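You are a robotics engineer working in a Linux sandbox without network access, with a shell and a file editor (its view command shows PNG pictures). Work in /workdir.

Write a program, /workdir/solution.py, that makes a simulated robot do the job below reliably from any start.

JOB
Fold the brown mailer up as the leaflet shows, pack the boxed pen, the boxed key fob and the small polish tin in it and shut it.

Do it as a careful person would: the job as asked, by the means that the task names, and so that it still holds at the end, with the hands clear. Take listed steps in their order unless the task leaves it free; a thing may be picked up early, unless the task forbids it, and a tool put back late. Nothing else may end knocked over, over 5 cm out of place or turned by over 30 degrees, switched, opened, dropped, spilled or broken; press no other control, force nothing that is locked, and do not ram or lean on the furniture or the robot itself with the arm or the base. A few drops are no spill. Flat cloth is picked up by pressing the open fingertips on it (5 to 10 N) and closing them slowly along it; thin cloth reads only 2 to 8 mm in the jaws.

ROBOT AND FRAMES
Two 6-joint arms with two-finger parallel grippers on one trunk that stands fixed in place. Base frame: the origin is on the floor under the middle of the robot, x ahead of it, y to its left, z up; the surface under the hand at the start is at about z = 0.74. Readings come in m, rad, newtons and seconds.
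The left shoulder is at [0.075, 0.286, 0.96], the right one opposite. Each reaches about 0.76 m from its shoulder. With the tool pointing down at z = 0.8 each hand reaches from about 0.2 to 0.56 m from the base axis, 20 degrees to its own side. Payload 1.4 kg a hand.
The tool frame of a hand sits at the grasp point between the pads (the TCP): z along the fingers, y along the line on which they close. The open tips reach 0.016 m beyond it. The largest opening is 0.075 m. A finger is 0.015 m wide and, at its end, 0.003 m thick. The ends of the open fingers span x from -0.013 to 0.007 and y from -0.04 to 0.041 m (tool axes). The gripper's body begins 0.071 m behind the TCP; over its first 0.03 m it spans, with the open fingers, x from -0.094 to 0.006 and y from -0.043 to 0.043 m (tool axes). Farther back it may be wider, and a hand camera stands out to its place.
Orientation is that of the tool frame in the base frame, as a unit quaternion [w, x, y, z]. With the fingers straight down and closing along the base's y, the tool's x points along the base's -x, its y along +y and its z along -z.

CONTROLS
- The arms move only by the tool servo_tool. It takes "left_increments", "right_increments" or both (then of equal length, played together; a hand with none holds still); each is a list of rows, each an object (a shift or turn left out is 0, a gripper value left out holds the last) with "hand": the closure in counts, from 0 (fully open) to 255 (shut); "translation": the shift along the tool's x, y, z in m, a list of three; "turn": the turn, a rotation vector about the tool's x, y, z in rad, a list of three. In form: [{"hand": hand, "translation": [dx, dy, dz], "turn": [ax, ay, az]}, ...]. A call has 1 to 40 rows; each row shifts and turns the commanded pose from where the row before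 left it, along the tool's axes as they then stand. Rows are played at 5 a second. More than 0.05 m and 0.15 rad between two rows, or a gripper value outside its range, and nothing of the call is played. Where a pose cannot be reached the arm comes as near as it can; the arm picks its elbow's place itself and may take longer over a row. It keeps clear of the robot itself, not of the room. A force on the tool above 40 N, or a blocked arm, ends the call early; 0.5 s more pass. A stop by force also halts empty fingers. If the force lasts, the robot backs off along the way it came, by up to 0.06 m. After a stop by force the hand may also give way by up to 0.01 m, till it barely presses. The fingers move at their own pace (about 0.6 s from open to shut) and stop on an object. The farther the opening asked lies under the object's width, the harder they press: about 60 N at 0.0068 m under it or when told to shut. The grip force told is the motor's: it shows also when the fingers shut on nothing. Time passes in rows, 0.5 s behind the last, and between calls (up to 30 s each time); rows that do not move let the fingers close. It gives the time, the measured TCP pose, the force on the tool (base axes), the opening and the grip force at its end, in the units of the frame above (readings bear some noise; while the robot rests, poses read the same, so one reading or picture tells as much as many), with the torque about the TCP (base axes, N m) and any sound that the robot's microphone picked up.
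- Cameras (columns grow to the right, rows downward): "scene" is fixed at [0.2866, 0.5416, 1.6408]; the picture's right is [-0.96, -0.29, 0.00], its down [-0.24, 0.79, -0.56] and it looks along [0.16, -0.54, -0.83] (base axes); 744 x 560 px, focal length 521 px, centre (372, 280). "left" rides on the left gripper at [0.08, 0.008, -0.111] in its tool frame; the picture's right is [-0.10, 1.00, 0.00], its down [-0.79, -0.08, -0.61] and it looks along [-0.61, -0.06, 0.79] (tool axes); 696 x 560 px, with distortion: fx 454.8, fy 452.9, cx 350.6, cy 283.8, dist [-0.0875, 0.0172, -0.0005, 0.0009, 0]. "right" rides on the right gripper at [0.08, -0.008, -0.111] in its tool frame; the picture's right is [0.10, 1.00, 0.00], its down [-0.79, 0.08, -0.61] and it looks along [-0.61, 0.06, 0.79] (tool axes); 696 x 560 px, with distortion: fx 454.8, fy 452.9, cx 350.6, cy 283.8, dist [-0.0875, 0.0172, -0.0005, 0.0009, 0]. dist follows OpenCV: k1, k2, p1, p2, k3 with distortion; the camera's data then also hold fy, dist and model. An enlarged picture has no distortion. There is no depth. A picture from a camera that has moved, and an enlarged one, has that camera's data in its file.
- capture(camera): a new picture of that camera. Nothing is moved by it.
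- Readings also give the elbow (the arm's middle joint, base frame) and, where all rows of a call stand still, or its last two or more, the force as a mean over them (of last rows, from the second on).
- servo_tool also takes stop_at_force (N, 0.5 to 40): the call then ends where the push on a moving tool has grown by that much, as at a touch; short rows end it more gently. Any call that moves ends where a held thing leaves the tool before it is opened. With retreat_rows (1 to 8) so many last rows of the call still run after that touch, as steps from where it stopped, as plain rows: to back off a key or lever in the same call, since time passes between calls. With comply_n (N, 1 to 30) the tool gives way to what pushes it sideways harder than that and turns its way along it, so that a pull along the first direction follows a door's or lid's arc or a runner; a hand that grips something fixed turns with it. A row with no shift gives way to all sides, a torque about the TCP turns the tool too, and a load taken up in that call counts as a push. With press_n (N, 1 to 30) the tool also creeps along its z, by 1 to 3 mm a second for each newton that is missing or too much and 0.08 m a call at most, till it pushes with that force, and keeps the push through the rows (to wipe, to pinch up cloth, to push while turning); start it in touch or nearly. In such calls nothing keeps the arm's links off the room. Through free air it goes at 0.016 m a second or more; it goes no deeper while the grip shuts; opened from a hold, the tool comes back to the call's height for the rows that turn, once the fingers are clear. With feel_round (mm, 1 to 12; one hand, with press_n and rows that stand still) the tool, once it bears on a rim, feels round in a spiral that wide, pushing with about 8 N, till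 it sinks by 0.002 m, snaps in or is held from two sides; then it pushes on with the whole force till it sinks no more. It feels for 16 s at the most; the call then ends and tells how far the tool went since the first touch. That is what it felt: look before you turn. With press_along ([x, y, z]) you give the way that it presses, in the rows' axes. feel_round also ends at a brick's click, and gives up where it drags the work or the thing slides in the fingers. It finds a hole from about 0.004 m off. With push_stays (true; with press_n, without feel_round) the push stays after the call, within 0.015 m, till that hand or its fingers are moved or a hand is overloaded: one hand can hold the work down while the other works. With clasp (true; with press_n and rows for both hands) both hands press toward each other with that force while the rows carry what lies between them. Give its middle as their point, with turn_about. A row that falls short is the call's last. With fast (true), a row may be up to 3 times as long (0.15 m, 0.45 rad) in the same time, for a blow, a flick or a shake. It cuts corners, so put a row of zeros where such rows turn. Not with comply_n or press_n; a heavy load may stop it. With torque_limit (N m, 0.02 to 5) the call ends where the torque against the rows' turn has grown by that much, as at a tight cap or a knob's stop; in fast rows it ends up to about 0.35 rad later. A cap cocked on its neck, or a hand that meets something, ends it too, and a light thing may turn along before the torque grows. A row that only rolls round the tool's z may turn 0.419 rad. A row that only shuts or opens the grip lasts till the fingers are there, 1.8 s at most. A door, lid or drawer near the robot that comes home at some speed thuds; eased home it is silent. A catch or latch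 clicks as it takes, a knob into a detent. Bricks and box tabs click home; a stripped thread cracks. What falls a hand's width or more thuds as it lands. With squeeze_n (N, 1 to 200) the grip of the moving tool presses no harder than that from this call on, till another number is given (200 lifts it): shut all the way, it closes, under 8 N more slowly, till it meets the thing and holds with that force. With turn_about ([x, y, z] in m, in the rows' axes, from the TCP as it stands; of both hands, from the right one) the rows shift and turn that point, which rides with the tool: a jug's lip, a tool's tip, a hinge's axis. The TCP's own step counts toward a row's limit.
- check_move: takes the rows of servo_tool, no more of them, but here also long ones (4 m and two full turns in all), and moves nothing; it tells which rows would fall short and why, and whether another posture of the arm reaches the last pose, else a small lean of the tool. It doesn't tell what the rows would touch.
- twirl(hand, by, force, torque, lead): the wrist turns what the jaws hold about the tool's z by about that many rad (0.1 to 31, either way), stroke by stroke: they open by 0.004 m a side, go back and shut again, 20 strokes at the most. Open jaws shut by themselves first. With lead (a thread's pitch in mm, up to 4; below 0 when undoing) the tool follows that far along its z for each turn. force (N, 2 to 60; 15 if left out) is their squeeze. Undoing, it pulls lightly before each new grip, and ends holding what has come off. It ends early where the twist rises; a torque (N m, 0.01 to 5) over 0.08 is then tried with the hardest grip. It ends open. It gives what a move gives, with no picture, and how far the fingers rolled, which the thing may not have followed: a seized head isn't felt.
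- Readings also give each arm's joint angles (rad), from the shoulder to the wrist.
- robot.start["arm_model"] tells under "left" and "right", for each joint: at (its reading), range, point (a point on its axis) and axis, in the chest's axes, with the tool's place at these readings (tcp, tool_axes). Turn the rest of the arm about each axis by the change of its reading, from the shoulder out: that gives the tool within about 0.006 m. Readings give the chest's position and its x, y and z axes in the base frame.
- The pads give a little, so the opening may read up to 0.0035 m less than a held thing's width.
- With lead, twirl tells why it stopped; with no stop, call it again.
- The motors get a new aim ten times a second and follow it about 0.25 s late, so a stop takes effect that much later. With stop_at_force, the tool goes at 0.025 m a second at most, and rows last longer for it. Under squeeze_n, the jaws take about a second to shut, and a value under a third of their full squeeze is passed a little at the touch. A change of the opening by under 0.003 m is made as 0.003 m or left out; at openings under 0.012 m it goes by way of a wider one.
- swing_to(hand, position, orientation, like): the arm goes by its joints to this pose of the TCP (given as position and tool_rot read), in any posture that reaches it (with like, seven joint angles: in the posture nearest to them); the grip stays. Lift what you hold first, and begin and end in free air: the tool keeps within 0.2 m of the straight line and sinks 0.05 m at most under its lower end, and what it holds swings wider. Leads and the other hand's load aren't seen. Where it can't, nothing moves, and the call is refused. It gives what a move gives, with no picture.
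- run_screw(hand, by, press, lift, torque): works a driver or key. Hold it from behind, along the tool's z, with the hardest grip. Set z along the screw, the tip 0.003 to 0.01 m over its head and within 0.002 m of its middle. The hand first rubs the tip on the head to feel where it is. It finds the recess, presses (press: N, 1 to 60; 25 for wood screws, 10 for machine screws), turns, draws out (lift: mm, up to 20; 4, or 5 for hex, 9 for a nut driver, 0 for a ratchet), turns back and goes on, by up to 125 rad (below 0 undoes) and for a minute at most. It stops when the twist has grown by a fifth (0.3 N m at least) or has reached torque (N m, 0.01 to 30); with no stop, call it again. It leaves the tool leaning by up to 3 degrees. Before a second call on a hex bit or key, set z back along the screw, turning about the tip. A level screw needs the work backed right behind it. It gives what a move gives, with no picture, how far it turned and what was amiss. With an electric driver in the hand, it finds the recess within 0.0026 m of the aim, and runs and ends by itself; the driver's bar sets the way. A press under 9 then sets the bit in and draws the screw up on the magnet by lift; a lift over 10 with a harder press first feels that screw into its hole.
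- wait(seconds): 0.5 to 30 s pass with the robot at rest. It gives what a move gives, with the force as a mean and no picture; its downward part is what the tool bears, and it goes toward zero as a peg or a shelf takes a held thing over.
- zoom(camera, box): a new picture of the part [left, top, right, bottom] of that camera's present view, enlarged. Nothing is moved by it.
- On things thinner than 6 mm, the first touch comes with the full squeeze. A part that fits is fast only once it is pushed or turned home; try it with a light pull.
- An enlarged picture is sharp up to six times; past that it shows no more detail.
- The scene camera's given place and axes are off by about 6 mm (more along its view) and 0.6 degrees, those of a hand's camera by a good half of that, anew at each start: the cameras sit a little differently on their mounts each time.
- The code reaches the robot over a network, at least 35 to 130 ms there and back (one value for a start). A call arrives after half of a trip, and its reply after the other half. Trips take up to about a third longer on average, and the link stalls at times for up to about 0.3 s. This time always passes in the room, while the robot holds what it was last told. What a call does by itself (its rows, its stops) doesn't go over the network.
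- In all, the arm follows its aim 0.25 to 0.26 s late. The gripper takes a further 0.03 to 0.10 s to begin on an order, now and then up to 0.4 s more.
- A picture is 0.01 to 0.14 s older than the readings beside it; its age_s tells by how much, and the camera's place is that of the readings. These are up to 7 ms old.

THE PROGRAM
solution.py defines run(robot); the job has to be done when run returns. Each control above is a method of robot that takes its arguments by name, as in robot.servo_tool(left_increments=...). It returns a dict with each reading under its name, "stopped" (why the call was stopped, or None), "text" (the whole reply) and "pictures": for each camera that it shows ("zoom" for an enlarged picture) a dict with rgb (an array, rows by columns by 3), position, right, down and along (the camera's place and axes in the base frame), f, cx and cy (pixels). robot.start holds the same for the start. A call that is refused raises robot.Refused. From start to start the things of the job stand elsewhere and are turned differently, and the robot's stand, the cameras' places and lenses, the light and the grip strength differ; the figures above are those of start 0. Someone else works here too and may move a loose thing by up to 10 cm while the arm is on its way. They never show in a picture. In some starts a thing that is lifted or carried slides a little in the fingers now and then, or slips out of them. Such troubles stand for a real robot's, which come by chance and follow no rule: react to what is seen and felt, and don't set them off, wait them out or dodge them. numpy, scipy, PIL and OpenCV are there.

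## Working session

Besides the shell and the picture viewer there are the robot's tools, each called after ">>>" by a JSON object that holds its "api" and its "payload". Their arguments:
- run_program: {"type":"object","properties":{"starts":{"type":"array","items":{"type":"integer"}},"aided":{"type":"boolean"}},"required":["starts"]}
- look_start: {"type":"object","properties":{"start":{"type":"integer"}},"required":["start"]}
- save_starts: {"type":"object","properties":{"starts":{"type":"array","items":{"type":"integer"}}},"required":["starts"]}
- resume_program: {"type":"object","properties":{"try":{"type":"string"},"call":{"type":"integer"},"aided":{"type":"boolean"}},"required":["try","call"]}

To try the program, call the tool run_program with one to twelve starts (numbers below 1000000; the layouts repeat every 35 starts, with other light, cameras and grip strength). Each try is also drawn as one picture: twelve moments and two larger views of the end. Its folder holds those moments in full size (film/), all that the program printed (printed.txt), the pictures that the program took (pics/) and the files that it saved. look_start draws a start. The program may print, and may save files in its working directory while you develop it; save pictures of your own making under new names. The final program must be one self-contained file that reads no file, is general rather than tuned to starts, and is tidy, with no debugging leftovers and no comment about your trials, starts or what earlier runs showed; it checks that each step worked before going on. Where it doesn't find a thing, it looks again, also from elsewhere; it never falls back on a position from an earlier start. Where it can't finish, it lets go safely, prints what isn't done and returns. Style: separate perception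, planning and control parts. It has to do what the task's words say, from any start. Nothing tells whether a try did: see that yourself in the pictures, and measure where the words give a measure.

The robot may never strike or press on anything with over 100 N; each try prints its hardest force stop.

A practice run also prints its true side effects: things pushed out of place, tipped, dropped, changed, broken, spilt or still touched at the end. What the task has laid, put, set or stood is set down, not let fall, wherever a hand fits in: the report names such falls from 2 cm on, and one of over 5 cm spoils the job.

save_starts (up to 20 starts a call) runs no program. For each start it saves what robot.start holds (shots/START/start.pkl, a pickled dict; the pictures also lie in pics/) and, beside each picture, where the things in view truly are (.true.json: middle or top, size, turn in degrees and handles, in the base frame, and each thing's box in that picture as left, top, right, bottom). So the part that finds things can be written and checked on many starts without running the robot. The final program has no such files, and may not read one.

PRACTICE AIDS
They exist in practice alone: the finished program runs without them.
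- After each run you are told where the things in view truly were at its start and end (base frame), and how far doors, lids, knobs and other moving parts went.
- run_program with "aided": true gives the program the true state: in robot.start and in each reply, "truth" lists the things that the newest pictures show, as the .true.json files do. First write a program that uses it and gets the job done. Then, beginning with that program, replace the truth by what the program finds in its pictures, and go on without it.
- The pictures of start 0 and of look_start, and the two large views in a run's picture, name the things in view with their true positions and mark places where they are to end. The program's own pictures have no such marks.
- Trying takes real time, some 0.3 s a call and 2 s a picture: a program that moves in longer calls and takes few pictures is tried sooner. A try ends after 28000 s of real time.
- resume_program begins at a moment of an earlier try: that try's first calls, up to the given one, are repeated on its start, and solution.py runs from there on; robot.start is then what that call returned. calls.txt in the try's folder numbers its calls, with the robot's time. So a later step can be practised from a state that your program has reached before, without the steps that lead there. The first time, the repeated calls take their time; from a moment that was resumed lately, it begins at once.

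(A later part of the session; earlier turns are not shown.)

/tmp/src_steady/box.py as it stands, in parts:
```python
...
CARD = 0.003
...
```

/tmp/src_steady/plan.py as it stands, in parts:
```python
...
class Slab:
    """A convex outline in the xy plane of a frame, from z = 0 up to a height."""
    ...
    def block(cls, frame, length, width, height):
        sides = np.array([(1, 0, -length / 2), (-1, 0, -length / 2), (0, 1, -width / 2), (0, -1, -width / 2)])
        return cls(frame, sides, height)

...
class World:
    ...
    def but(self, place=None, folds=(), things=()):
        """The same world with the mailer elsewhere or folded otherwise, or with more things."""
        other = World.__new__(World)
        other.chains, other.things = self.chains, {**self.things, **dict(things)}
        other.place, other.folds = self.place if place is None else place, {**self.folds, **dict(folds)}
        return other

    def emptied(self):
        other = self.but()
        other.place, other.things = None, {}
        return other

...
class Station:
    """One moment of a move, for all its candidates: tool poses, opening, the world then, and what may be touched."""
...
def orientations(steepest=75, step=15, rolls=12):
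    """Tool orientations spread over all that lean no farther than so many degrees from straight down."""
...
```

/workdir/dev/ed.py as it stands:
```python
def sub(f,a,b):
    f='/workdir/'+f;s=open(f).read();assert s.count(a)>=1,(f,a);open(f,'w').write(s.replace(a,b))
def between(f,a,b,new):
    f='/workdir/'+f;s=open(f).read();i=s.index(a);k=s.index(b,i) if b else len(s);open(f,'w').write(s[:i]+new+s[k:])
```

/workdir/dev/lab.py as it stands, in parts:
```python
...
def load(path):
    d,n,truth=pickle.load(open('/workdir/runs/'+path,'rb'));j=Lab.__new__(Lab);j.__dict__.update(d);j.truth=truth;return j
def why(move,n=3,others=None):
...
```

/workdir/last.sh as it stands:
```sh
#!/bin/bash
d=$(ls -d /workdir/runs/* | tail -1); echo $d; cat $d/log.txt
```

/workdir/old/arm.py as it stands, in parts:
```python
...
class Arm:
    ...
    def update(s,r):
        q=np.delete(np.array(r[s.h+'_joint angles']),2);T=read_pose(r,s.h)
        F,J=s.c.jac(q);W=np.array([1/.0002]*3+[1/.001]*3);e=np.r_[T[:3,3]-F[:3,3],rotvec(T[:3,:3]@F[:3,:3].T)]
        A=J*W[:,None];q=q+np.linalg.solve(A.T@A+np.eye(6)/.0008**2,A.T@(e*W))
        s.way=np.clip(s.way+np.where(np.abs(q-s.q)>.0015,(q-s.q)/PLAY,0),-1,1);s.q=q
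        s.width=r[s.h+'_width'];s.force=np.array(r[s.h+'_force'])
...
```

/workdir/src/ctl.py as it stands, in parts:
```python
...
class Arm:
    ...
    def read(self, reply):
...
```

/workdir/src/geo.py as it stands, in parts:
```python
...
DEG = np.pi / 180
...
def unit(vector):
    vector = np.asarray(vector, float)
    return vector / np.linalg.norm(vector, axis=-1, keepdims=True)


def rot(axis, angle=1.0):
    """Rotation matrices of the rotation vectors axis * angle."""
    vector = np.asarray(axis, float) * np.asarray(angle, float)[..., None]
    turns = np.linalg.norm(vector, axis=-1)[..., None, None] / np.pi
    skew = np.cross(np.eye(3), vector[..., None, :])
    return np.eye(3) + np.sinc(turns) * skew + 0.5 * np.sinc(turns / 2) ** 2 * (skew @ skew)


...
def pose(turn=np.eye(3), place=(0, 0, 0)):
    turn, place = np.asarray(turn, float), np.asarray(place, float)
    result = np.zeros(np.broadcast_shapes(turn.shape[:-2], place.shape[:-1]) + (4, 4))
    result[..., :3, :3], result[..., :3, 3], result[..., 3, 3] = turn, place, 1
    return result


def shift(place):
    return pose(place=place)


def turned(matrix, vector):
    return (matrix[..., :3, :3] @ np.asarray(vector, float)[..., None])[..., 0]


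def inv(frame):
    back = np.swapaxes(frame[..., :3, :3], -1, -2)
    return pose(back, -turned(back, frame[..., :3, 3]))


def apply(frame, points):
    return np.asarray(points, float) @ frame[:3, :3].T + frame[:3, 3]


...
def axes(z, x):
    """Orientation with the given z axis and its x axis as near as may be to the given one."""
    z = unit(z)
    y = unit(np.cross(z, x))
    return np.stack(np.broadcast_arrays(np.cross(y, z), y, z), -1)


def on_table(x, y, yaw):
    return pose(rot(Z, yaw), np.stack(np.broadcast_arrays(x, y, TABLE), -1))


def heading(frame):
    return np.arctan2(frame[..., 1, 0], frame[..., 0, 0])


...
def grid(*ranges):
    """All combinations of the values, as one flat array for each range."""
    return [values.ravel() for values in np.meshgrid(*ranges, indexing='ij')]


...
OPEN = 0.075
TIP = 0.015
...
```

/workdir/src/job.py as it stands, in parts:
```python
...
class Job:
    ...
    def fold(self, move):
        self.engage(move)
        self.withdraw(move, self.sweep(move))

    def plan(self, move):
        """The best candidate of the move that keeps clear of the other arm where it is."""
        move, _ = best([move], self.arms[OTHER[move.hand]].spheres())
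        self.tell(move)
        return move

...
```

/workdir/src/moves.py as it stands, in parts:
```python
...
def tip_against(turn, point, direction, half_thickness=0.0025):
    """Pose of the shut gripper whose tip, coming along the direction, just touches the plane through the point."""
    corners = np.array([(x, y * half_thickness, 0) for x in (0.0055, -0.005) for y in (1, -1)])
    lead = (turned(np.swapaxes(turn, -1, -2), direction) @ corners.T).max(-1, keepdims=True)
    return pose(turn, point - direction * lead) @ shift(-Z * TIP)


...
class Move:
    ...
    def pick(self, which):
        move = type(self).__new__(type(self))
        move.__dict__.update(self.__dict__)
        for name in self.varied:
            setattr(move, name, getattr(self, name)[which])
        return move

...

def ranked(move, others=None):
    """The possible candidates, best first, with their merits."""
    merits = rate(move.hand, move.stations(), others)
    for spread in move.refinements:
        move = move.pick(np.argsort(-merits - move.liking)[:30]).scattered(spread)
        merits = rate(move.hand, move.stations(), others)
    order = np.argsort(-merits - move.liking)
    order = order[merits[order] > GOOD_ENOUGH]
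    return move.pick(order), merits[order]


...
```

>>> {"api": "resume_program", "payload": {"try": "runs/078_start17", "call": 542, "aided": true}}

```text
start 17: the program ran to its end; ended at 1059 s after 73 calls; force stops 0; side effects: none; picture: runs/079_start17/film.png
truly, at the start (base frame, m): brown mailer middle [0.341, 0.09, 0.741], turned -69.0 degrees; boxed pen middle [0.413, -0.265, 0.766], turned -139.0 degrees; brown mailer inside top [0.345, 0.092, 0.743], turned -69.0 degrees; boxed key fob middle [0.37, -0.329, 0.766], turned -139.0 degrees; small polish tin middle [0.29, -0.226, 0.766], turned -139.0 degrees; brown mailer front wall middle [0.251, 0.055, 0.741], turned to 0.0 degrees (shut 90.0, open 0.0); order board middle [0.365, -0.267, 0.749], turned -139.0 degrees; brown mailer right front ear middle [0.299, -0.064, 0.741], turned to -0.0 degrees (shut 90.0, open 0.0); brown mailer right outer wall middle [0.392, -0.039, 0.741], turned to 0.0 degrees (shut 90.0, open 0.0); brown mailer left front ear middle [0.206, 0.174, 0.741], turned to -0.0 degrees (shut 90.0, open 0.0); brown mailer right inner wall middle [0.42, -0.111, 0.741], turned to 0.0 degrees (shut 90.0, open 0.0); brown mailer right wall top middle [0.406, -0.076, 0.741], turned to 0.0 degrees (shut 90.0, open 0.0); brown mailer back wall middle [0.432, 0.125, 0.741], turned to -0.0 degrees (shut 90.0, open 0.0); brown mailer left outer wall middle [0.291, 0.219, 0.741], turned to 0.0 degrees (shut 90.0, open 0.0); brown mailer right back ear middle [0.477, 0.006, 0.741], turned to 0.0 degrees (shut 90.0, open 0.0); brown mailer left wall top middle [0.276, 0.256, 0.741], turned to 0.0 degrees (shut 90.0, open 0.0)
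truly, at the end (base frame, m): brown mailer middle [0.456, 0.147, 0.741], turned -83.0 degrees; boxed pen middle [0.413, -0.265, 0.766], turned -139.0 degrees; brown mailer inside top [0.46, 0.147, 0.743], turned -83.0 degrees; boxed key fob middle [0.37, -0.329, 0.766], turned -139.0 degrees; small polish tin middle [0.29, -0.226, 0.766], turned -139.0 degrees; order board middle [0.365, -0.267, 0.749], turned -139.0 degrees; brown mailer left wall top middle [0.444, 0.246, 0.813], turned to 81.5 degrees (shut 90.0, open 0.0); brown mailer left lid wing middle [0.493, 0.241, 0.877], turned to 96.1 degrees (shut 90.0, open 0.0); brown mailer left outer wall middle [0.444, 0.25, 0.777], turned to 89.7 degrees (shut 90.0, open 0.0); brown mailer left inner wall middle [0.444, 0.242, 0.779], turned to 97.8 degrees (shut 90.0, open 0.0)
truly, parts that move: brown mailer front wall turns from 90 (shut) to 0 (open) degrees: 0 at the start, 0 to 89.5 on the way, 89.5 at the end; brown mailer right front ear turns from 90 (shut) to 0 (open) degrees: -0 at the start, -0 to 90 on the way, 89.5 at the end; brown mailer right outer wall turns from 90 (shut) to 0 (open) degrees: 0 at the start, 0 to 90.3 on the way, 89.6 at the end; brown mailer left front ear turns from 90 (shut) to 0 (open) degrees: -0 at the start, -0 to 89.6 on the way, 89.6 at the end; brown mailer right inner wall turns from 90 (shut) to 0 (open) degrees: 0 at the start, 0 to 90.9 on the way, 90.9 at the end; brown mailer right wall top turns from 90 (shut) to 0 (open) degrees: 0 at the start, 0 to 90.9 on the way, 88.5 at the end; brown mailer back wall turns from 90 (shut) to 0 (open) degrees: -0 at the start, -0 to 91.1 on the way, 89.5 at the end; brown mailer left outer wall turns from 90 (shut) to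 0 (open) degrees: 0 at the start, 0 to 90.3 on the way, 89.7 at the end
```

```bash
cd /workdir; ./last.sh | sed -E 's/ (LFE|LBE|RFE|RBE|LOW|ROW|LIW|RIW)[=~][0-9]+//g' | cut -c1-170 | tail -52
```

```text
/workdir/runs/079_start17
Wing left left lid wing 128 z [ 1.7 -8.6 -4.8] x [-0.2 -5.   8.7] spot [192. 139.   0.] f0.00 0.55
Clamp right  0 z [ 7.1 -0.  -7.1] x [-7.1  0.  -7.1] spot [   0. -100.   48.] f0.00 
  clamped 547 936s [1.9 2.2 1.3] F[ 0.7  0.4 -6.2] k0.0 (0.454 0.143 0.742 y4 t0) FW=89 BW=89 L=8 LWT~85 RWT=90
CK clamped 547
  in 553 945s [-1.6  3.3 -1.7] F[ 0.  -1.4 -1.2] k1.0 (0.454 0.143 0.741 y4 t0) FW=89 BW=90 L=9 LLWg=3 LWT=80 RWT=90
  stage 554 947s [-1.9  2.5 -0.3] F[ 1.  -6.8 -1.6] k1.0 (0.451 0.143 0.742 y6 t0) FW=89 BW=91 L~14 LLWg=27 LWT=80 RWT=90
  stage 555 949s [-5.   3.4 -3.6] F[ 2.1 -4.8 -0.8] k1.0 (0.451 0.142 0.742 y6 t0) FW=89 BW~93 L~5 LLWg=66 LWT=81 RWT=90
  stage 556 950s [-3.3  3.  -4.2] F[ 1.7 -4.5 -0.2] k1.1 (0.451 0.142 0.742 y6 t0) FW~90 BW~90 L=8 LLWg=102 LWT=81 RWT=90
  stage 557 952s [3.3 1.5 1.9] F[ 2.  -3.6 -0.5] k1.6 (0.451 0.142 0.742 y6 t0) FW=89 BW~88 L=2 LLWg=138 LWT=81 RWT=90
  settled 559 954s [ 0.6 -0.3  1. ] F[ 2.8 -3.9 -1.1] k1.5 (0.452 0.142 0.742 y6 t0) FW=89 BW~89 L=3 LLWg=137 LWT=81 RWT=90
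  squeezing 560 956s [-0.3 10.  -0. ] F[ 2.5 -5.6 -1.7] k1.5 (0.452 0.142 0.742 y5 t0) FW=89 BW~89 L=6 LLWg=172 LWT=81 RWT=90
  squeezed 0.0111 561 958s [-1.   9.5  0.1] F[ 2.2 -5.3 -1.6] k1.5 (0.452 0.142 0.742 y6 t0) FW=89 BW~89 L=6 LLWg=172 LWT=81 RWT=90
  off 564 964s [-1.3  5.4  0.4] F[ 0.4 -3.  -0.8] k1.5 (0.452 0.142 0.741 y6 t0) FW=89 BW=89 L~4 LLWg=96 LWT=81 RWT=90
  wing 566 964s  (0.452 0.142 0.741 y6 t0) FW=89 BW=89 L=6 LLWg=96 LWT=81 RWT=90
CK wing1 566
Flap left tuck flap 112 z [ 0.7 -7.1 -7. ] x [ 0.7  7.1 -7. ] spot [280.    0.    1.5] f0.00 
  grasp 0.0025 570 978s [-0.6  5.1 -2.1] F[-0.3 -1.2 -1.7] k1.0 (0.452 0.142 0.742 y6 t0) FW=89 BW=89 L=7 LLWg=96 LWT=81 RWT=90
  stage 571 980s [-7.5  6.1 -2.4] F[ 6.  -2.9 -3.5] k1.0 (0.452 0.142 0.742 y6 t0) FW=89 BW=87 L=4 TF=15 LLWg=96 LWT=81 RWT=90
  stage 572 982s [-5.4  5.9  0.1] F[ 8.  -4.  -4.9] k1.0 (0.452 0.142 0.742 y6 t0) FW=89 BW=86 L=-6 TF=45 LLWg=96 LWT=81 RWT=90
  stage 573 984s [-3.   5.2  3. ] F[12.7 -6.4 -6.7] k1.0 (0.452 0.142 0.742 y5 t0) FW=89 BW=84 L=-17 TF=75 LLWg=96 LWT=81 RWT=90
  stage 574 986s [-1.3  4.9  5.7] F[14.6 -7.1 -5.3] k1.0 (0.453 0.142 0.742 y5 t0) FW=89 BW=84 L=-29 TF=106 LLWg=96 LWT=81 RWT=90
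  off 577 992s [1.2 4.4 1.6] F[ 1.9 -2.  -2.3] k1.0 (0.453 0.142 0.741 y5 t0) FW=89 BW=89 L=-12 TF=53 LLWg=96 LWT=81 RWT=90
  flap 579 992s  (0.453 0.142 0.741 y5 t0) FW=89 BW=89 L=-12 TF=53 LLWg=96 LWT=81 RWT=90
CK flap 579
Wing right right lid wing 128 z [ 1.4  9.9 -0.3] x [-2.1 -0.  -9.8] spot [ 192. -139.    0.] f0.00 0.34
Clamp left  0 z [ 8.7 -0.  -5. ] x [-5.  -0.  -8.7] spot [  0. 100.  56.] f0.00 
  clamped 590 1014s [4.3 1.2 5.1] F[-7.   1.   0.3] k0.0 (0.453 0.145 0.741 y6 t0) FW=89 BW=89 L=-11 TF=53 LLWg=96 LWT=81 RWT=89
  in 596 1024s [-0.7 -0.9 -6. ] F[-0.9 -0.7 -0.7] k1.0 (0.453 0.145 0.742 y6 t0) FW=89 BW=90 L=-10 TF~53 LLWg=96 LWT=81 RLWg=2 RWT=89
  stage 597 1026s [-3.1  0.2 -8.3] F[-1.7  1.2  1.8] k1.0 (0.452 0.144 0.742 y5 t0) FW=89 BW=91 L~-6 TF~53 LLWg=96 LWT=81 RLWg=32 RWT=88
  stage 598 1028s [-5.7  2.5 -8.1] F[-0.4  1.3  0.8] k0.9 (0.452 0.144 0.742 y5 t0) FW=90 BW=91 L~-12 TF~53 LLWg=96 LWT=82 RLWg=72 RWT=88
  stage 599 1030s [-4.6 -0.3 -3.8] F[ 0.7  1.8 -0.5] k0.7 (0.453 0.145 0.743 y6 t1) FW=90 BW~89 L=-13 TF~53 LLWg=96 LWT=82 RLWg=97 RWT=88
  stage 600 1031s [-3.9  1.2 -2.1] F[1.3 1.2 0.1] k0.8 (0.455 0.145 0.744 y6 t1) FW=90 BW~88 L=-15 TF~53 LLWg=96 LWT=82 RLWg=122 RWT=88
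  settled 602 1033s [-1.6  1.1 -1.2] F[ 1.1 -0.   2.2] k1.0 (0.455 0.145 0.744 y7 t1) FW=90 BW~87 L=-15 TF~53 LLWg=96 LWT=82 RLWg=123 RWT=88
  squeezing 603 1035s [ 5.4 -9.6 -4.1] F[ 0.   2.7 -2.1] k1.0 (0.456 0.146 0.743 y7 t1) FW=90 BW~89 L=-11 TF=53 LLWg=96 LWT=82 RLWg=172 RWT=88
  squeezed 0.0104 604 1037s [ 5.9 -9.3 -3.8] F[ 1.8  3.8 -1. ] k1.0 (0.456 0.147 0.743 y7 t1) FW=90 BW~89 L=-12 TF=53 LLWg=96 LWT=82 RLWg=172 RWT=88
  off 607 1044s [-0.9  1.9 -3.8] F[-1.1 -1.4 -0.3] k1.0 (0.455 0.147 0.741 y7 t0) FW=90 BW=90 L~-16 TF~53 LLWg=96 LWT=82 RLWg=98 RWT=88
  wing 609 1044s  (0.455 0.147 0.741 y7 t0) FW=90 BW=90 L=-11 TF~53 LLWg=96 LWT=82 RLWg=98 RWT=88
  end 615 1059s  (0.456 0.147 0.741 y7 t0) FW~90 BW~96 L~-28 TF~53 LLWg=96 LWT=82 RLWg~98 RWT~88
CK flaps 615
real 186
```

```bash
cd /workdir; python3 - <<'E'
import sys;sys.path.insert(0,'dev')
from ed import *
sub('src/moves.py',"def ranked(move, others=None):",'''class Carry(Move):
    """The right hand takes an item from where it lies and sets it down at a spot on the mailer's floor."""
    varied = ('grasp', 'taken', 'put', 'liking')
    hand = 'right'

    def __init__(self, world, name, source, spots):
        self.world, self.name, across = world, name, ITEMS[name][0]
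        self.width, self.loose = min(across + 0.028, OPEN), across + 0.009
        yaws = np.arange(0, 360, 30 if name == 'tin' else 180)
        pitch, first, last, tilt, where = grid(np.arange(-45, 46, 11.25), yaws, yaws, (0, 10, 20), range(len(spots)))
        turn = rot(X, pitch * DEG) @ axes(-Z, Y)
        self.grasp = pose(turn, np.outer(0.003 + 0.005 * np.abs(turn[:, 2, 0]), Z)) @ shift(-Z * TIP)
        self.taken = source @ pose(rot(Z, first * DEG))
        raised = CARD + 0.002 + np.sin(tilt * DEG) * (across / 2 + 0.003)
        spots = np.c_[np.array(spots)[where], raised]
        self.put = world.place @ pose(rot(Y, -tilt * DEG) @ rot(Z, last * DEG), spots)
        self.liking = -0.003 * np.abs(pitch) - 0.012 * tilt

    def above(self):
        """Where the item hangs over the mailer before it is lowered."""
        way = self.world.place[:3, 0] * -0.025 + Z * 0.095
        return shift(way) @ self.put @ self.grasp

    def lowering(self):
        return [shift(self.world.place[:3, 0] * -0.004 + Z * 0.025) @ self.put @ self.grasp, self.put @ self.grasp]

    def stations(self):
        world, taking = self.world.without(self.name), self.taken @ self.grasp
        return ([Station(tools, self.loose, world, ['floor', 'table']) for tools in self.lowering()[::-1]]
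                + [Station(self.above(), self.loose, world), Station(taking, self.width, world, ['board'])]
                + [Station(shift(Z * height) @ taking, self.width, world) for height in (0.04, 0.09)])


def ranked(move, others=None):''')
sub('src/plan.py',"    def emptied(self):",'''    def without(self, name):
        other = self.but()
        other.things.pop(name, None)
        return other

    def emptied(self):''')
s=open('src/box.py').read()
s+='''

ITEMS = {'pen': (0.034, 0.14), 'fob': (0.036, 0.07), 'tin': (0.048, 0.048)}
ITEM_HEIGHT, BOARD = 0.016, (0.13, 0.25, 0.018)
'''
open('src/box.py','w').write(s)
E
cat > /tmp/t.py <<'E'
import sys;sys.path.insert(0,'/workdir/dev')
from lab import *
j=load('079_start17/ck_flaps.pkl');w=j.world
w.folds.update({'front wall':89,'back wall':89,'lid':-11})
N={'pen':'boxed pen','fob':'boxed key fob','tin':'small polish tin'}
src={k:pose(rot(Z,j.truth[n]['yaw']*DEG),np.array(j.truth[n]['centre'])-[0,0,.008]) for k,n in N.items()}
b=j.truth['order board'];w.things['board']=Slab.block(on_table(*b['centre'][:2],b['yaw']*DEG),*BOARD)
for k in N: w.things[k]=Slab.block(src[k],*ITEMS[k],ITEM_HEIGHT)
for pl in [(.456,.147,7),(.44,.05,0)]:
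  w.place=on_table(pl[0],pl[1],pl[2]*DEG);print(pl)
  for k,spots in (('pen',[(.03,0),(.025,0),(.03,.01),(-.025,0),(-.02,0)]),('fob',[(.026,.035),(.026,-.035),(-.017,.035),(-.017,-.035),(-.017,.02),(-.017,-.02)]),('tin',[(.024,.04),(.024,-.04),(-.017,.04),(-.017,-.04),(-.017,.05),(-.017,-.05)])):
    for sp in spots:
        m,me=ranked(Carry(w,k,src[k],[sp]))
        if len(me):
            T=inv(w.place)@m.put[0]@m.grasp[0];print(k,sp,len(me),'%.2f %.2f'%(me[0],me.max()),'z',T[:3,2]*10,'x',T[:3,0]*10)
        else: print(k,sp,'none',end=' ');why(Carry(w,k,src[k],[sp]),1)
E
OMP_NUM_THREADS=1 python3 /tmp/t.py
```

```text
(0.456, 0.147, 7)
pen (0.03, 0) 2 0.55 0.55 z [ 3.2  3.8 -8.7] x [ 1.3 -9.2 -3.6]
pen (0.025, 0) 2 0.65 0.65 z [ 3.2  3.8 -8.7] x [ 1.3 -9.2 -3.6]
pen (0.03, 0.01) 1 0.33 0.33 z [ 3.2  3.8 -8.7] x [ 1.3 -9.2 -3.6]
pen (-0.025, 0) none cands 108 reachable 9 ok 0
  merit -0.34 margin 0.15 z [ 3.4  2.  -9.2] x [ 0.7 -9.8 -1.8] -0.0050 st1 front wall depth -0.011
pen (-0.02, 0) none cands 108 reachable 9 ok 0
  merit -0.31 margin 0.14 z [ 0.   5.6 -8.3] x [-0.  -8.3 -5.6] -0.0044 st0 front wall depth -0.051
fob (0.026, 0.035) none cands 108 reachable 3 ok 0
  merit -0.71 margin 0.32 z [ 2.4  7.1 -6.6] x [ 2.4 -7.1 -6.6] -0.0124 st1 right outer wall depth -0.114
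fob (0.026, -0.035) 1 0.34 0.34 z [ 3.4  2.  -9.2] x [ 0.7 -9.8 -1.8]
fob (-0.017, 0.035) none cands 108 reachable 6 ok 0
  merit -0.52 margin 0.19 z [ 3.2  3.8 -8.7] x [ 1.3 -9.2 -3.6] -0.0080 st0 front wall depth -0.036
fob (-0.017, -0.035) none cands 108 reachable 10 ok 0
  merit -0.49 margin 0.27 z [ 3.4  2.  -9.2] x [ 0.7 -9.8 -1.8] -0.0076 st0 front wall depth -0.036
fob (-0.017, 0.02) none cands 108 reachable 6 ok 0
  merit -0.52 margin 0.25 z [ 3.2  3.8 -8.7] x [ 1.3 -9.2 -3.6] -0.0080 st0 front wall depth -0.036
fob (-0.017, -0.02) none cands 108 reachable 9 ok 0
  merit -0.45 margin 0.20 z [ 0.   5.6 -8.3] x [-0.  -8.3 -5.6] -0.0068 st1 tuck flap depth -1.000
tin (0.024, 0.04) none cands 3888 reachable 99 ok 0
  merit -0.01 margin 0.26 z [ 6.1  3.5 -7.1] x [-6.1 -3.5 -7.1] -0.0002 st1 left lid wing depth -0.051
tin (0.024, -0.04) 6 0.51 0.51 z [ 3.4  2.  -9.2] x [ 0.7 -9.8 -1.8]
tin (-0.017, 0.04) none cands 3888 reachable 163 ok 0
  merit -0.43 margin 0.41 z [ 5.5  4.8 -6.9] x [-2.  -7.2 -6.6] -0.0065 st0 front wall depth -0.023
tin (-0.017, -0.04) none cands 3888 reachable 630 ok 0
  merit -0.03 margin 0.34 z [ 5.6 -0.  -8.3] x [-8.3  0.  -5.6] -0.0005 st1 right lid wing depth -0.051
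tin (-0.017, 0.05) none cands 3888 reachable 158 ok 0
  merit -0.43 margin 0.31 z [ 5.5  4.8 -6.9] x [-2.  -7.2 -6.6] -0.0065 st0 front wall depth -0.023
tin (-0.017, -0.05) none cands 3888 reachable 694 ok 0
  merit -0.35 margin 0.09 z [ 5.2 -0.  -8.5] x [-8.5  0.  -5.2] -0.0051 st0 right inner wall depth -0.051
(0.44, 0.05, 0)
pen (0.03, 0) 3 0.55 0.55 z [ 3.2  3.8 -8.7] x [ 1.3 -9.2 -3.6]
pen (0.025, 0) 3 0.67 0.67 z [ 3.2  3.8 -8.7] x [ 1.3 -9.2 -3.6]
pen (0.03, 0.01) 1 0.38 0.38 z [ 3.2  3.8 -8.7] x [ 1.3 -9.2 -3.6]
pen (-0.025, 0) none cands 108 reachable 16 ok 0
  merit -0.34 margin 0.33 z [ 3.4  0.  -9.4] x [ -0. -10.  -0.] -0.0050 st1 front wall depth -0.011
pen (-0.02, 0) none cands 108 reachable 16 ok 0
  merit -0.26 margin 0.22 z [ 0.   2.  -9.8] x [-0.  -9.8 -2. ] -0.0037 st0 front wall depth -0.051
fob (0.026, 0.035) none cands 108 reachable 10 ok 0
  merit -0.36 margin 0.42 z [ 3.2  3.8 -8.7] x [ 1.3 -9.2 -3.6] -0.0053 st0 left lid wing depth -0.079
fob (0.026, -0.035) 2 0.69 0.69 z [ 3.4  0.  -9.4] x [ -0. -10.  -0.]
fob (-0.017, 0.035) none cands 108 reachable 12 ok 0
  merit -0.32 margin 0.28 z [ 0.   3.8 -9.2] x [-0.  -9.2 -3.8] -0.0046 st1 tuck flap depth -1.000
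fob (-0.017, -0.035) none cands 108 reachable 17 ok 0
  merit -0.15 margin 0.15 z [  0.   0. -10.] x [ -0. -10.   0.] -0.0021 st0 front wall depth -0.051
fob (-0.017, 0.02) none cands 108 reachable 13 ok 0
  merit -0.36 margin 0.32 z [ 0.   3.8 -9.2] x [-0.  -9.2 -3.8] -0.0053 st1 tuck flap depth -1.000
fob (-0.017, -0.02) none cands 108 reachable 16 ok 0
  merit -0.36 margin 0.28 z [ 0.   2.  -9.8] x [-0.  -9.8 -2. ] -0.0052 st1 tuck flap depth -1.000
tin (0.024, 0.04) none cands 3888 reachable 545 ok 0
  merit 0.06 margin 0.15 z [ 4.3 -1.7 -8.9] x [-3.9  8.5 -3.5] 0.0008 st0 left lid wing depth -1.000
tin (0.024, -0.04) 14 0.53 0.53 z [ 3.4  0.  -9.4] x [ -0. -10.  -0.]
tin (-0.017, 0.04) none cands 3888 reachable 824 ok 0
  merit -0.02 margin 0.31 z [ 5.6 -0.  -8.3] x [-8.3  0.  -5.6] -0.0002 st1 left lid wing depth -0.051
tin (-0.017, -0.04) none cands 3888 reachable 1150 ok 0
  merit -0.03 margin 0.07 z [ 5.6 -0.  -8.3] x [-8.3  0.  -5.6] -0.0005 st1 right lid wing depth -0.051
tin (-0.017, 0.05) none cands 3888 reachable 703 ok 0
  merit -0.37 margin 0.28 z [ 3.3  1.9 -9.2] x [-8.  -4.6 -3.8] -0.0055 st0 front wall depth -0.051
tin (-0.017, -0.05) none cands 3888 reachable 1161 ok 0
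  merit -0.35 margin 0.09 z [ 5.2 -0.  -8.5] x [-8.5  0.  -5.2] -0.0051 st0 right inner wall depth -0.051
```

```bash
cd /workdir; python3 - <<'E'
import sys;sys.path.insert(0,'dev')
from ed import *
sub('src/moves.py',"""        pitch, first, last, tilt, where = grid(np.arange(-45, 46, 11.25), yaws, yaws, (0, 10, 20), range(len(spots)))
""","""        pitch, first, last, tilt, drop, where = grid(np.arange(-45, 46, 7.5), yaws, yaws, (-10, 0, 10, 20, 28),
                                                     (0.002, 0.007, 0.012), range(len(spots)))
""")
sub('src/moves.py',"raised = CARD + 0.002 + np.sin(tilt * DEG) * (across / 2 + 0.003)","raised = CARD + np.maximum(drop, np.abs(np.sin(tilt * DEG)) * (across / 2 + 0.003) + 0.002)")
sub('src/moves.py',"self.liking = -0.003 * np.abs(pitch) - 0.012 * tilt","self.liking = -0.003 * np.abs(pitch) - 0.004 * np.abs(tilt) - 20 * raised")
E
cat > /tmp/t.py <<'E'
import sys;sys.path.insert(0,'/workdir/dev')
from lab import *
j=load('079_start17/ck_flaps.pkl');w=j.world
w.folds.update({'front wall':89,'back wall':89,'lid':-11})
N={'pen':'boxed pen','fob':'boxed key fob','tin':'small polish tin'}
src={k:pose(rot(Z,j.truth[n]['yaw']*DEG),np.array(j.truth[n]['centre'])-[0,0,.008]) for k,n in N.items()}
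b=j.truth['order board'];w.things['board']=Slab.block(on_table(*b['centre'][:2],b['yaw']*DEG),*BOARD)
for k in N: w.things[k]=Slab.block(src[k],*ITEMS[k],ITEM_HEIGHT)
F={'creased':{},'reclined':{'lid':-25},'flat':{'lid':8,'tuck flap':0,'left lid wing':0,'right lid wing':0},'flat recl':{'lid':-10,'tuck flap':0,'left lid wing':0,'right lid wing':0}}
for k,spots in (('pen',[(.033,0),(.028,0),(-.02,0),(-.012,0)]),('fob',[(.026,.025),(.026,-.03),(-.014,.025),(-.014,-.03),(-.014,0)]),('tin',[(.024,.035),(.024,-.04),(-.014,.035),(-.014,-.04)])):
  for sp in spots:
    s='%s %s '%(k,sp)
    for n,f in F.items():
        ww=w.but(on_table(.45,.12,0),f);c=Carry(ww,k,src[k],[sp])
        if k=='tin': c=c.pick(np.abs(heading(c.taken)+139*DEG+0)<1e-3) if 0 else c
        m,me=ranked(c)
        if len(me):
            T=inv(ww.place)@m.put[0]@m.grasp[0];s+='| %.2f z%s x%s h%2.0f'%(me[0],np.round(T[:3,2]*10).astype(int),np.round(T[:3,0]*10).astype(int),(m.put[0][2,3]-TABLE-CARD)*1e3)
        else: s+='| none'+' '*26
    print(s)
E
time OMP_NUM_THREADS=1 python3 /tmp/t.py
```

```text
pen (0.033, 0) | 0.50 z[ 5  3 -9] x[  1 -10  -2] h11| 0.50 z[ 5  3 -9] x[  1 -10  -2] h11| 0.50 z[ 5  3 -9] x[  1 -10  -2] h11| 0.50 z[ 5  3 -9] x[  1 -10  -2] h11
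pen (0.028, 0) | 0.64 z[ 3  4 -9] x[ 1 -9 -4] h 9| 0.64 z[ 3  4 -9] x[ 1 -9 -4] h 9| 0.64 z[ 3  4 -9] x[ 1 -9 -4] h 9| 0.64 z[ 3  4 -9] x[ 1 -9 -4] h 9
pen (-0.02, 0) | none                          | 0.27 z[-1  6 -8] x[-1 -8 -6] h12| none                          | 0.39 z[-1  7 -7] x[-1 -7 -7] h12
pen (-0.012, 0) | none                          | 0.25 z[ 0  5 -9] x[ 0 -9 -5] h 2| none                          | 0.25 z[ 0  5 -9] x[ 0 -9 -5] h 2
fob (0.026, 0.025) | 0.32 z[ 3  4 -9] x[ 1 -9 -4] h12| 0.40 z[ 3  4 -9] x[ 1 -9 -4] h12| 0.40 z[ 3  4 -9] x[ 1 -9 -4] h12| 0.40 z[ 3  4 -9] x[ 1 -9 -4] h12
fob (0.026, -0.03) | 0.69 z[ 3  3 -9] x[  1 -10  -2] h 9| 0.69 z[ 3  3 -9] x[  1 -10  -2] h 9| 0.69 z[ 3  3 -9] x[  1 -10  -2] h 9| 0.69 z[ 3  3 -9] x[  1 -10  -2] h 9
fob (-0.014, 0.025) | none                          | none                          | none                          | none                          
fob (-0.014, -0.03) | none                          | 0.34 z[ 0  4 -9] x[ 0 -9 -4] h12| none                          | 0.34 z[ 0  4 -9] x[ 0 -9 -4] h12
fob (-0.014, 0) | none                          | none                          | none                          | none                          
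tin (0.024, 0.035) | 0.28 z[ 6  4 -7] x[-6 -4 -7] h 7| 0.66 z[ 6  2 -8] x[-7 -4 -6] h 7| 0.51 z[ 7  0 -7] x[-7  0 -7] h 2| 0.51 z[ 7  0 -7] x[-7  0 -7] h 2
tin (0.024, -0.04) | 0.53 z[ 3  1 -9] x[  0 -10  -1] h11| 0.55 z[ 6 -2 -8] x[-7  4 -6] h 7| 0.53 z[ 3  1 -9] x[  0 -10  -1] h11| 0.53 z[ 3  1 -9] x[  0 -10  -1] h11
tin (-0.014, 0.035) | none                          | none                          | none                          | none                          
tin (-0.014, -0.04) | none                          | 0.46 z[  2   1 -10] x[-8 -5 -3] h12| 0.43 z[ 4  0 -9] x[-9  0 -4] h12| 0.32 z[  3   0 -10] x[-10   0  -3] h 7
real	0m9.088s
user	0m8.452s
sys	0m0.474s
```

```bash
cd /workdir; python3 - <<'E'
import sys;sys.path.insert(0,'dev')
from ed import *
sub('src/moves.py',"def ranked(move, others=None):",'''class Shove(Move):
    """The shut fingertips push an item over the mailer's floor."""
    varied = ('turn', 'liking')

    def __init__(self, hand, world, name, source, spot):
        self.hand, self.world, self.name, self.source = hand, world, name, source
        self.way = (apply(world.place, np.r_[spot, 0]) - source[:3, 3]) * [1, 1, 0]
        self.turn = orientations(50, 10, 16)
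        ahead = turned(np.swapaxes(self.turn, -1, -2), unit(self.way))
        self.liking = -0.3 * np.abs(ahead[:, 2])

    def at(self, share, off=0.0):
        ahead = unit(self.way)
        back = np.abs(turned(inv(self.source), ahead)[0]) if self.name == 'pen' else 1
        leaning = np.maximum(-(self.turn[..., 2] @ ahead) / -self.turn[..., 2, 2], 0)[..., None] * 0.008
        rear = self.source[:3, 3] + self.way * share - ahead * (ITEMS[self.name][0] / 2 / back + off + leaning)
        return tip_against(self.turn, rear + Z * 0.008, ahead)

    def clear(self, share):
        return shift(Z * 0.03) @ self.at(share, 0.007) @ shift(-Z * 0.07)

    def stations(self):
        world = self.world.without(self.name)
        return ([Station(self.at(share, off), 0, world, ['floor', 'table']) for share, off in ((0, 0.007), (1, 0))]
                + [Station(self.clear(share), 0, world) for share in (0, 1)])


class Shut(Move):
    """The open fingers draw the lid over, pinch its fold so that the tuck flap turns in, and lead it into the box."""
    varied = ('lean', 'facing', 'first', 'spot', 'liking')
    reach = 0.034

    def __init__(self, hand, world):
        self.hand, self.world = hand, world
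        self.lean, self.facing, self.first, y = grid(np.arange(-45, 46, 15), (1, -1), (-10, 0, 10, 20), (-0.02, 0, 0.02))
        self.spot = np.outer(y, Y)
        self.liking = -0.003 * np.abs(self.lean) - 0.005 * self.first - 3 * np.abs(y)

    def state(self, lid, flap):
        return self.world.but(folds={'lid': lid, 'tuck flap': flap})

    def states(self):
        """Lid angle, flap angle, and how far the rear finger stands off the lid, all along the move."""
        lid, flap = self.world.folds['lid'], self.world.folds['tuck flap']
        drawn = max(lid + 2, 46)
        return np.array([(lid, flap, 1), ((lid + drawn) / 2, flap + 20, 1), (drawn, flap + 16, 0), (50, 116, 0), (70, 112, 0)])

    def at(self, lid, flap, apart):
        """Tool pose and opening with a fingertip on each side of the fold."""
        frames = self.state(lid, flap).frames()
        hinge = PANELS['tuck flap'].hinge * X
        front, rear = apply(frames['tuck flap'], hinge + X * self.reach), apply(frames['lid'], hinge - X * self.reach)
        chord = turned(inv(self.world.place), rear - front)
        share = np.interp(lid, (self.world.folds['lid'], 46), (1, 0)) if apart else 0
        pitch = share * self.first * DEG + (1 - share) * np.arctan2(chord[2], chord[0]) * (1 - apart)
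        turn = self.world.place[:3, :3] @ rot(Y, -pitch) @ rot(X, self.lean * DEG) @ axes(-Z, np.multiply.outer(self.facing, Y))
        width = np.linalg.norm(chord) + apart * (OPEN - np.linalg.norm(chord))
        closing = turned(self.world.place @ pose(rot(Y, -pitch)), X)
        return pose(turn, front + turned(self.world.place, self.spot) + closing * width / 2) @ shift(-Z * TIP), width

    def pressing(self, lid):
        """Pose of the open hand whose rear fingertip bears on the lid."""
        tool, width = self.at(*self.states()[-1])
        rear = PANELS['tuck flap'].hinge * X - X * self.reach
        moved = apply(self.state(lid, 90).frames()['lid'], rear) - apply(self.state(70, 90).frames()['lid'], rear)
        side = np.sign(tool[..., :3, 1] @ self.world.place[:3, 0])[..., None]
        return shift(moved) @ tool @ shift(-Y * side * (OPEN - width) / 2)

    def clear(self):
        behind = -self.world.frames()['tuck flap'][:3, 2] * 0.02
        return shift(behind + Z * 0.02) @ self.at(*self.states()[0])[0]

    def stations(self):
        touch = ['lid', 'tuck flap', 'front wall']
        shut = self.state(90, 90)
        return ([Station(*self.at(*state), self.state(*state[:2]), touch, 0.04) for state in self.states()]
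                + [Station(self.pressing(90), OPEN, shut, ['lid']), Station(self.clear(), OPEN, self.world)])


def ranked(move, others=None):''')
E
cat > /tmp/t.py <<'E'
import sys;sys.path.insert(0,'/workdir/dev')
from lab import *
j=load('079_start17/ck_flaps.pkl');w=j.world
w.folds.update({'front wall':89,'back wall':89,'lid':-11})
N={'pen':'boxed pen','fob':'boxed key fob','tin':'small polish tin'}
src={k:pose(rot(Z,j.truth[n]['yaw']*DEG),np.array(j.truth[n]['centre'])-[0,0,.008]) for k,n in N.items()}
b=j.truth['order board'];w.things['board']=Slab.block(on_table(*b['centre'][:2],b['yaw']*DEG),*BOARD)
for k in N: w.things[k]=Slab.block(src[k],*ITEMS[k],ITEM_HEIGHT)
def T(ww,t): 
    t=inv(ww.place)@t;return 'z%s x%s'%(np.round(t[:3,2]*10).astype(int),np.round(t[:3,0]*10).astype(int))
for pl in [(.456,.147,7),(.45,.05,0),(.40,.1,0)]:
    ww=w.but(on_table(pl[0],pl[1],pl[2]*DEG));print(pl)
    for k,spots,to in (('pen',[(u,v) for u in (.008,.014,.02) for v in (0,-.007)],(-.027,0)),('tin',[(u,v) for u in (.022,.028) for v in (-.02,0,.02)],(.024,.052)),('fob',[(u,v) for u in (.024,.029) for v in (-.02,-.03)],None)):
        m,me=ranked(Carry(ww,k,src[k],spots))
        if not len(me): print(k,'none');why(Carry(ww,k,src[k],spots));continue
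        P=inv(ww.place)@m.put[0];print(k,len(me),'%.2f'%me[0],T(ww,m.put[0]@m.grasp[0]),P[:3,3]*1e3)
        S=ww.place@shift([P[0,3],P[1,3],CARD])
        if to:
            for h in HANDS:
                s,me=ranked(Shove(h,ww,k,S,to))
                if len(me): print('   shove',h,len(me),'%.2f'%me[0],T(ww,s.at(0)[0]))
                else: why(Shove(h,ww,k,S,to),1)
            S=ww.place@shift([*to,CARD])
        ww.things[k]=Slab.block(S,*ITEMS[k],ITEM_HEIGHT)
    for h in HANDS:
        s=Shut(h,ww);why(s,2);s,me=ranked(s)
        if len(me): s=s.pick(0);print(h,me[0],s.lean,s.facing,s.first,s.spot*1e3,[(T(ww,s.at(*q)[0]),round(s.at(*q)[1]*1e3)) for q in s.states()])
E
time OMP_NUM_THREADS=1 python3 /tmp/t.py
```

```text
(0.456, 0.147, 7)
pen 40 0.63 z[ 3  4 -9] x[ 1 -9 -4] [20.  -0.  11.8]
cands 1408 reachable 484 ok 0
  merit -0.24 margin 0.75 z [ 3.4 -3.7 -8.7] x [ 0.1  9.2 -3.9] -0.0034 st0 tuck flap depth -1.000
cands 1408 reachable 126 ok 0
  merit -0.40 margin 0.24 z [ 5.4  3.4 -7.7] x [ 0.5 -9.3 -3.7] -0.0060 st1 front wall depth -0.079
tin 637 0.68 z[ 6  0 -8] x[-8  0 -6] [ 22. -20.   5.]
cands 1408 reachable 464 ok 0
  merit -0.07 margin 0.70 z [ 6.4  0.1 -7.7] x [-6.5 -5.2 -5.5] -0.0010 st1 left lid wing depth -0.079
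cands 1408 reachable 139 ok 0
  merit -0.28 margin 0.11 z [ 6.2  1.8 -7.7] x [-5.1 -6.5 -5.6] -0.0040 st0 front wall depth -0.079
fob 36 0.46 z[ 3  3 -9] x[  1 -10  -2] [ 29. -30.  15.]
cands 168 reachable 34 ok 13
  merit 0.71 margin 0.20 z [ 3.3 -2.6 -9.1] x [ 0.9  9.7 -2.4] 0.0123 st0 tuck flap depth -0.036
  merit 0.66 margin 0.16 z [ 3.3 -2.6 -9.1] x [ 0.9  9.7 -2.4] 0.0123 st0 tuck flap depth -0.036
left 0.6591720851293433 -15 1 20 [0. 0. 0.] [('z[ 3 -3 -9] x[ 1 10 -2]', 75), ('z[  2  -3 -10] x[ 0 10 -3]', 75), ('z[-2 -3 -9] x[ 0 10 -3]', 58), ('z[ 3 -3 -9] x[ 1 10 -2]', 39), ('z[ 6 -3 -8] x[ 1 10 -2]', 41)]
cands 168 reachable 0 ok 0
  merit -0.98 margin -0.46 z [ 2.4  7.1 -6.6] x [-2.4  7.1  6.6] -0.0050 st0 tuck flap depth -0.036
  merit -0.99 margin -0.52 z [ 2.4  7.1 -6.6] x [-2.4  7.1  6.6] -0.0132 st5 right outer wall depth -0.079
(0.45, 0.05, 0)
pen 58 0.63 z[ 3  3 -9] x[  1 -10  -2] [20.   0.  11.8]
cands 1408 reachable 402 ok 0
  merit -0.22 margin 0.64 z [ 3.8 -3.2 -8.7] x [-1.1  9.2 -3.9] -0.0031 st1 front wall depth -0.079
cands 1408 reachable 273 ok 0
  merit -0.25 margin 0.39 z [ 3.8  3.2 -8.7] x [-1.3 -9.1 -3.9] -0.0036 st1 front wall depth -0.114
tin 1055 0.76 z[ 6  0 -8] x[-8  0 -6] [22.  0.  5.]
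   shove left 2 0.27 z[ 6  1 -8] x[-7 -2 -6]
   shove right 2 0.27 z[ 6  1 -8] x[-7 -2 -6]
fob 51 0.46 z[ 3  0 -9] x[  0 -10   0] [ 29. -30.  15.]
cands 168 reachable 19 ok 4
  merit 0.51 margin 0.14 z [ 3.  -5.  -8.1] x [ 1.7  8.7 -4.7] 0.0079 st0 tuck flap depth -0.036
  merit 0.51 margin 0.18 z [ 3.  -5.  -8.1] x [ 1.7  8.7 -4.7] 0.0079 st0 tuck flap depth -0.036
left 0.5098603354179184 -30 1 20 [0. 0. 0.] [('z[ 3 -5 -8] x[ 2  9 -5]', 75), ('z[ 2 -5 -9] x[ 1  9 -5]', 75), ('z[-2 -5 -9] x[-1  9 -5]', 58), ('z[ 3 -5 -8] x[ 1  9 -5]', 39), ('z[ 5 -5 -7] x[ 3  9 -4]', 41)]
cands 168 reachable 0 ok 0
  merit -0.01 margin -0.00 z [ 2.4  7.1 -6.6] x [ 2.4 -7.1 -6.6] 0.0004 st0 tuck flap depth -0.036
  merit -0.50 margin -0.06 z [ 3.   5.  -8.1] x [-1.7  8.7  4.7] -0.0077 st0 tuck flap depth -0.036
(0.4, 0.1, 0)
pen 86 0.63 z[ 3  3 -9] x[  1 -10  -2] [20.   0.  11.8]
cands 1408 reachable 508 ok 0
  merit -0.22 margin 0.72 z [ 3.8 -3.2 -8.7] x [-1.1  9.2 -3.9] -0.0031 st1 front wall depth -0.079
cands 1408 reachable 275 ok 0
  merit -0.25 margin 0.39 z [ 3.8  3.2 -8.7] x [-1.3 -9.1 -3.9] -0.0036 st1 front wall depth -0.114
tin 1036 0.76 z[ 6  0 -8] x[-8  0 -6] [22.  0.  5.]
   shove left 2 0.27 z[ 6  1 -8] x[-7 -2 -6]
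   shove right 2 0.27 z[ 6  1 -8] x[-7 -2 -6]
fob 52 0.46 z[ 3  0 -9] x[  0 -10   0] [ 29. -30.  15.]
cands 168 reachable 45 ok 21
  merit 0.74 margin 0.20 z [ 3.4  0.  -9.4] x [ 0. 10.  0.] 0.0134 st0 tuck flap depth -0.036
  merit 0.71 margin 0.26 z [ 3.3 -2.6 -9.1] x [ 0.9  9.7 -2.4] 0.0123 st0 tuck flap depth -0.036
left 0.7439121300192826 0 1 20 [ 0. 20.  0.] [('z[ 3  0 -9] x[ 0 10  0]', 75), ('z[  2   0 -10] x[ 0 10  0]', 75), ('z[ -2   0 -10] x[ 0 10  0]', 58), ('z[  3   0 -10] x[ 0 10  0]', 39), ('z[ 6  0 -8] x[ 0 10  0]', 41)]
cands 168 reachable 2 ok 0
  merit 0.03 margin 0.11 z [ 2.4  7.1 -6.6] x [ 2.4 -7.1 -6.6] 0.0004 st0 tuck flap depth -0.036
  merit 0.03 margin 0.18 z [ 2.4  7.1 -6.6] x [ 2.4 -7.1 -6.6] 0.0004 st0 tuck flap depth -0.036
real	0m12.484s
user	0m10.465s
sys	0m1.641s
```

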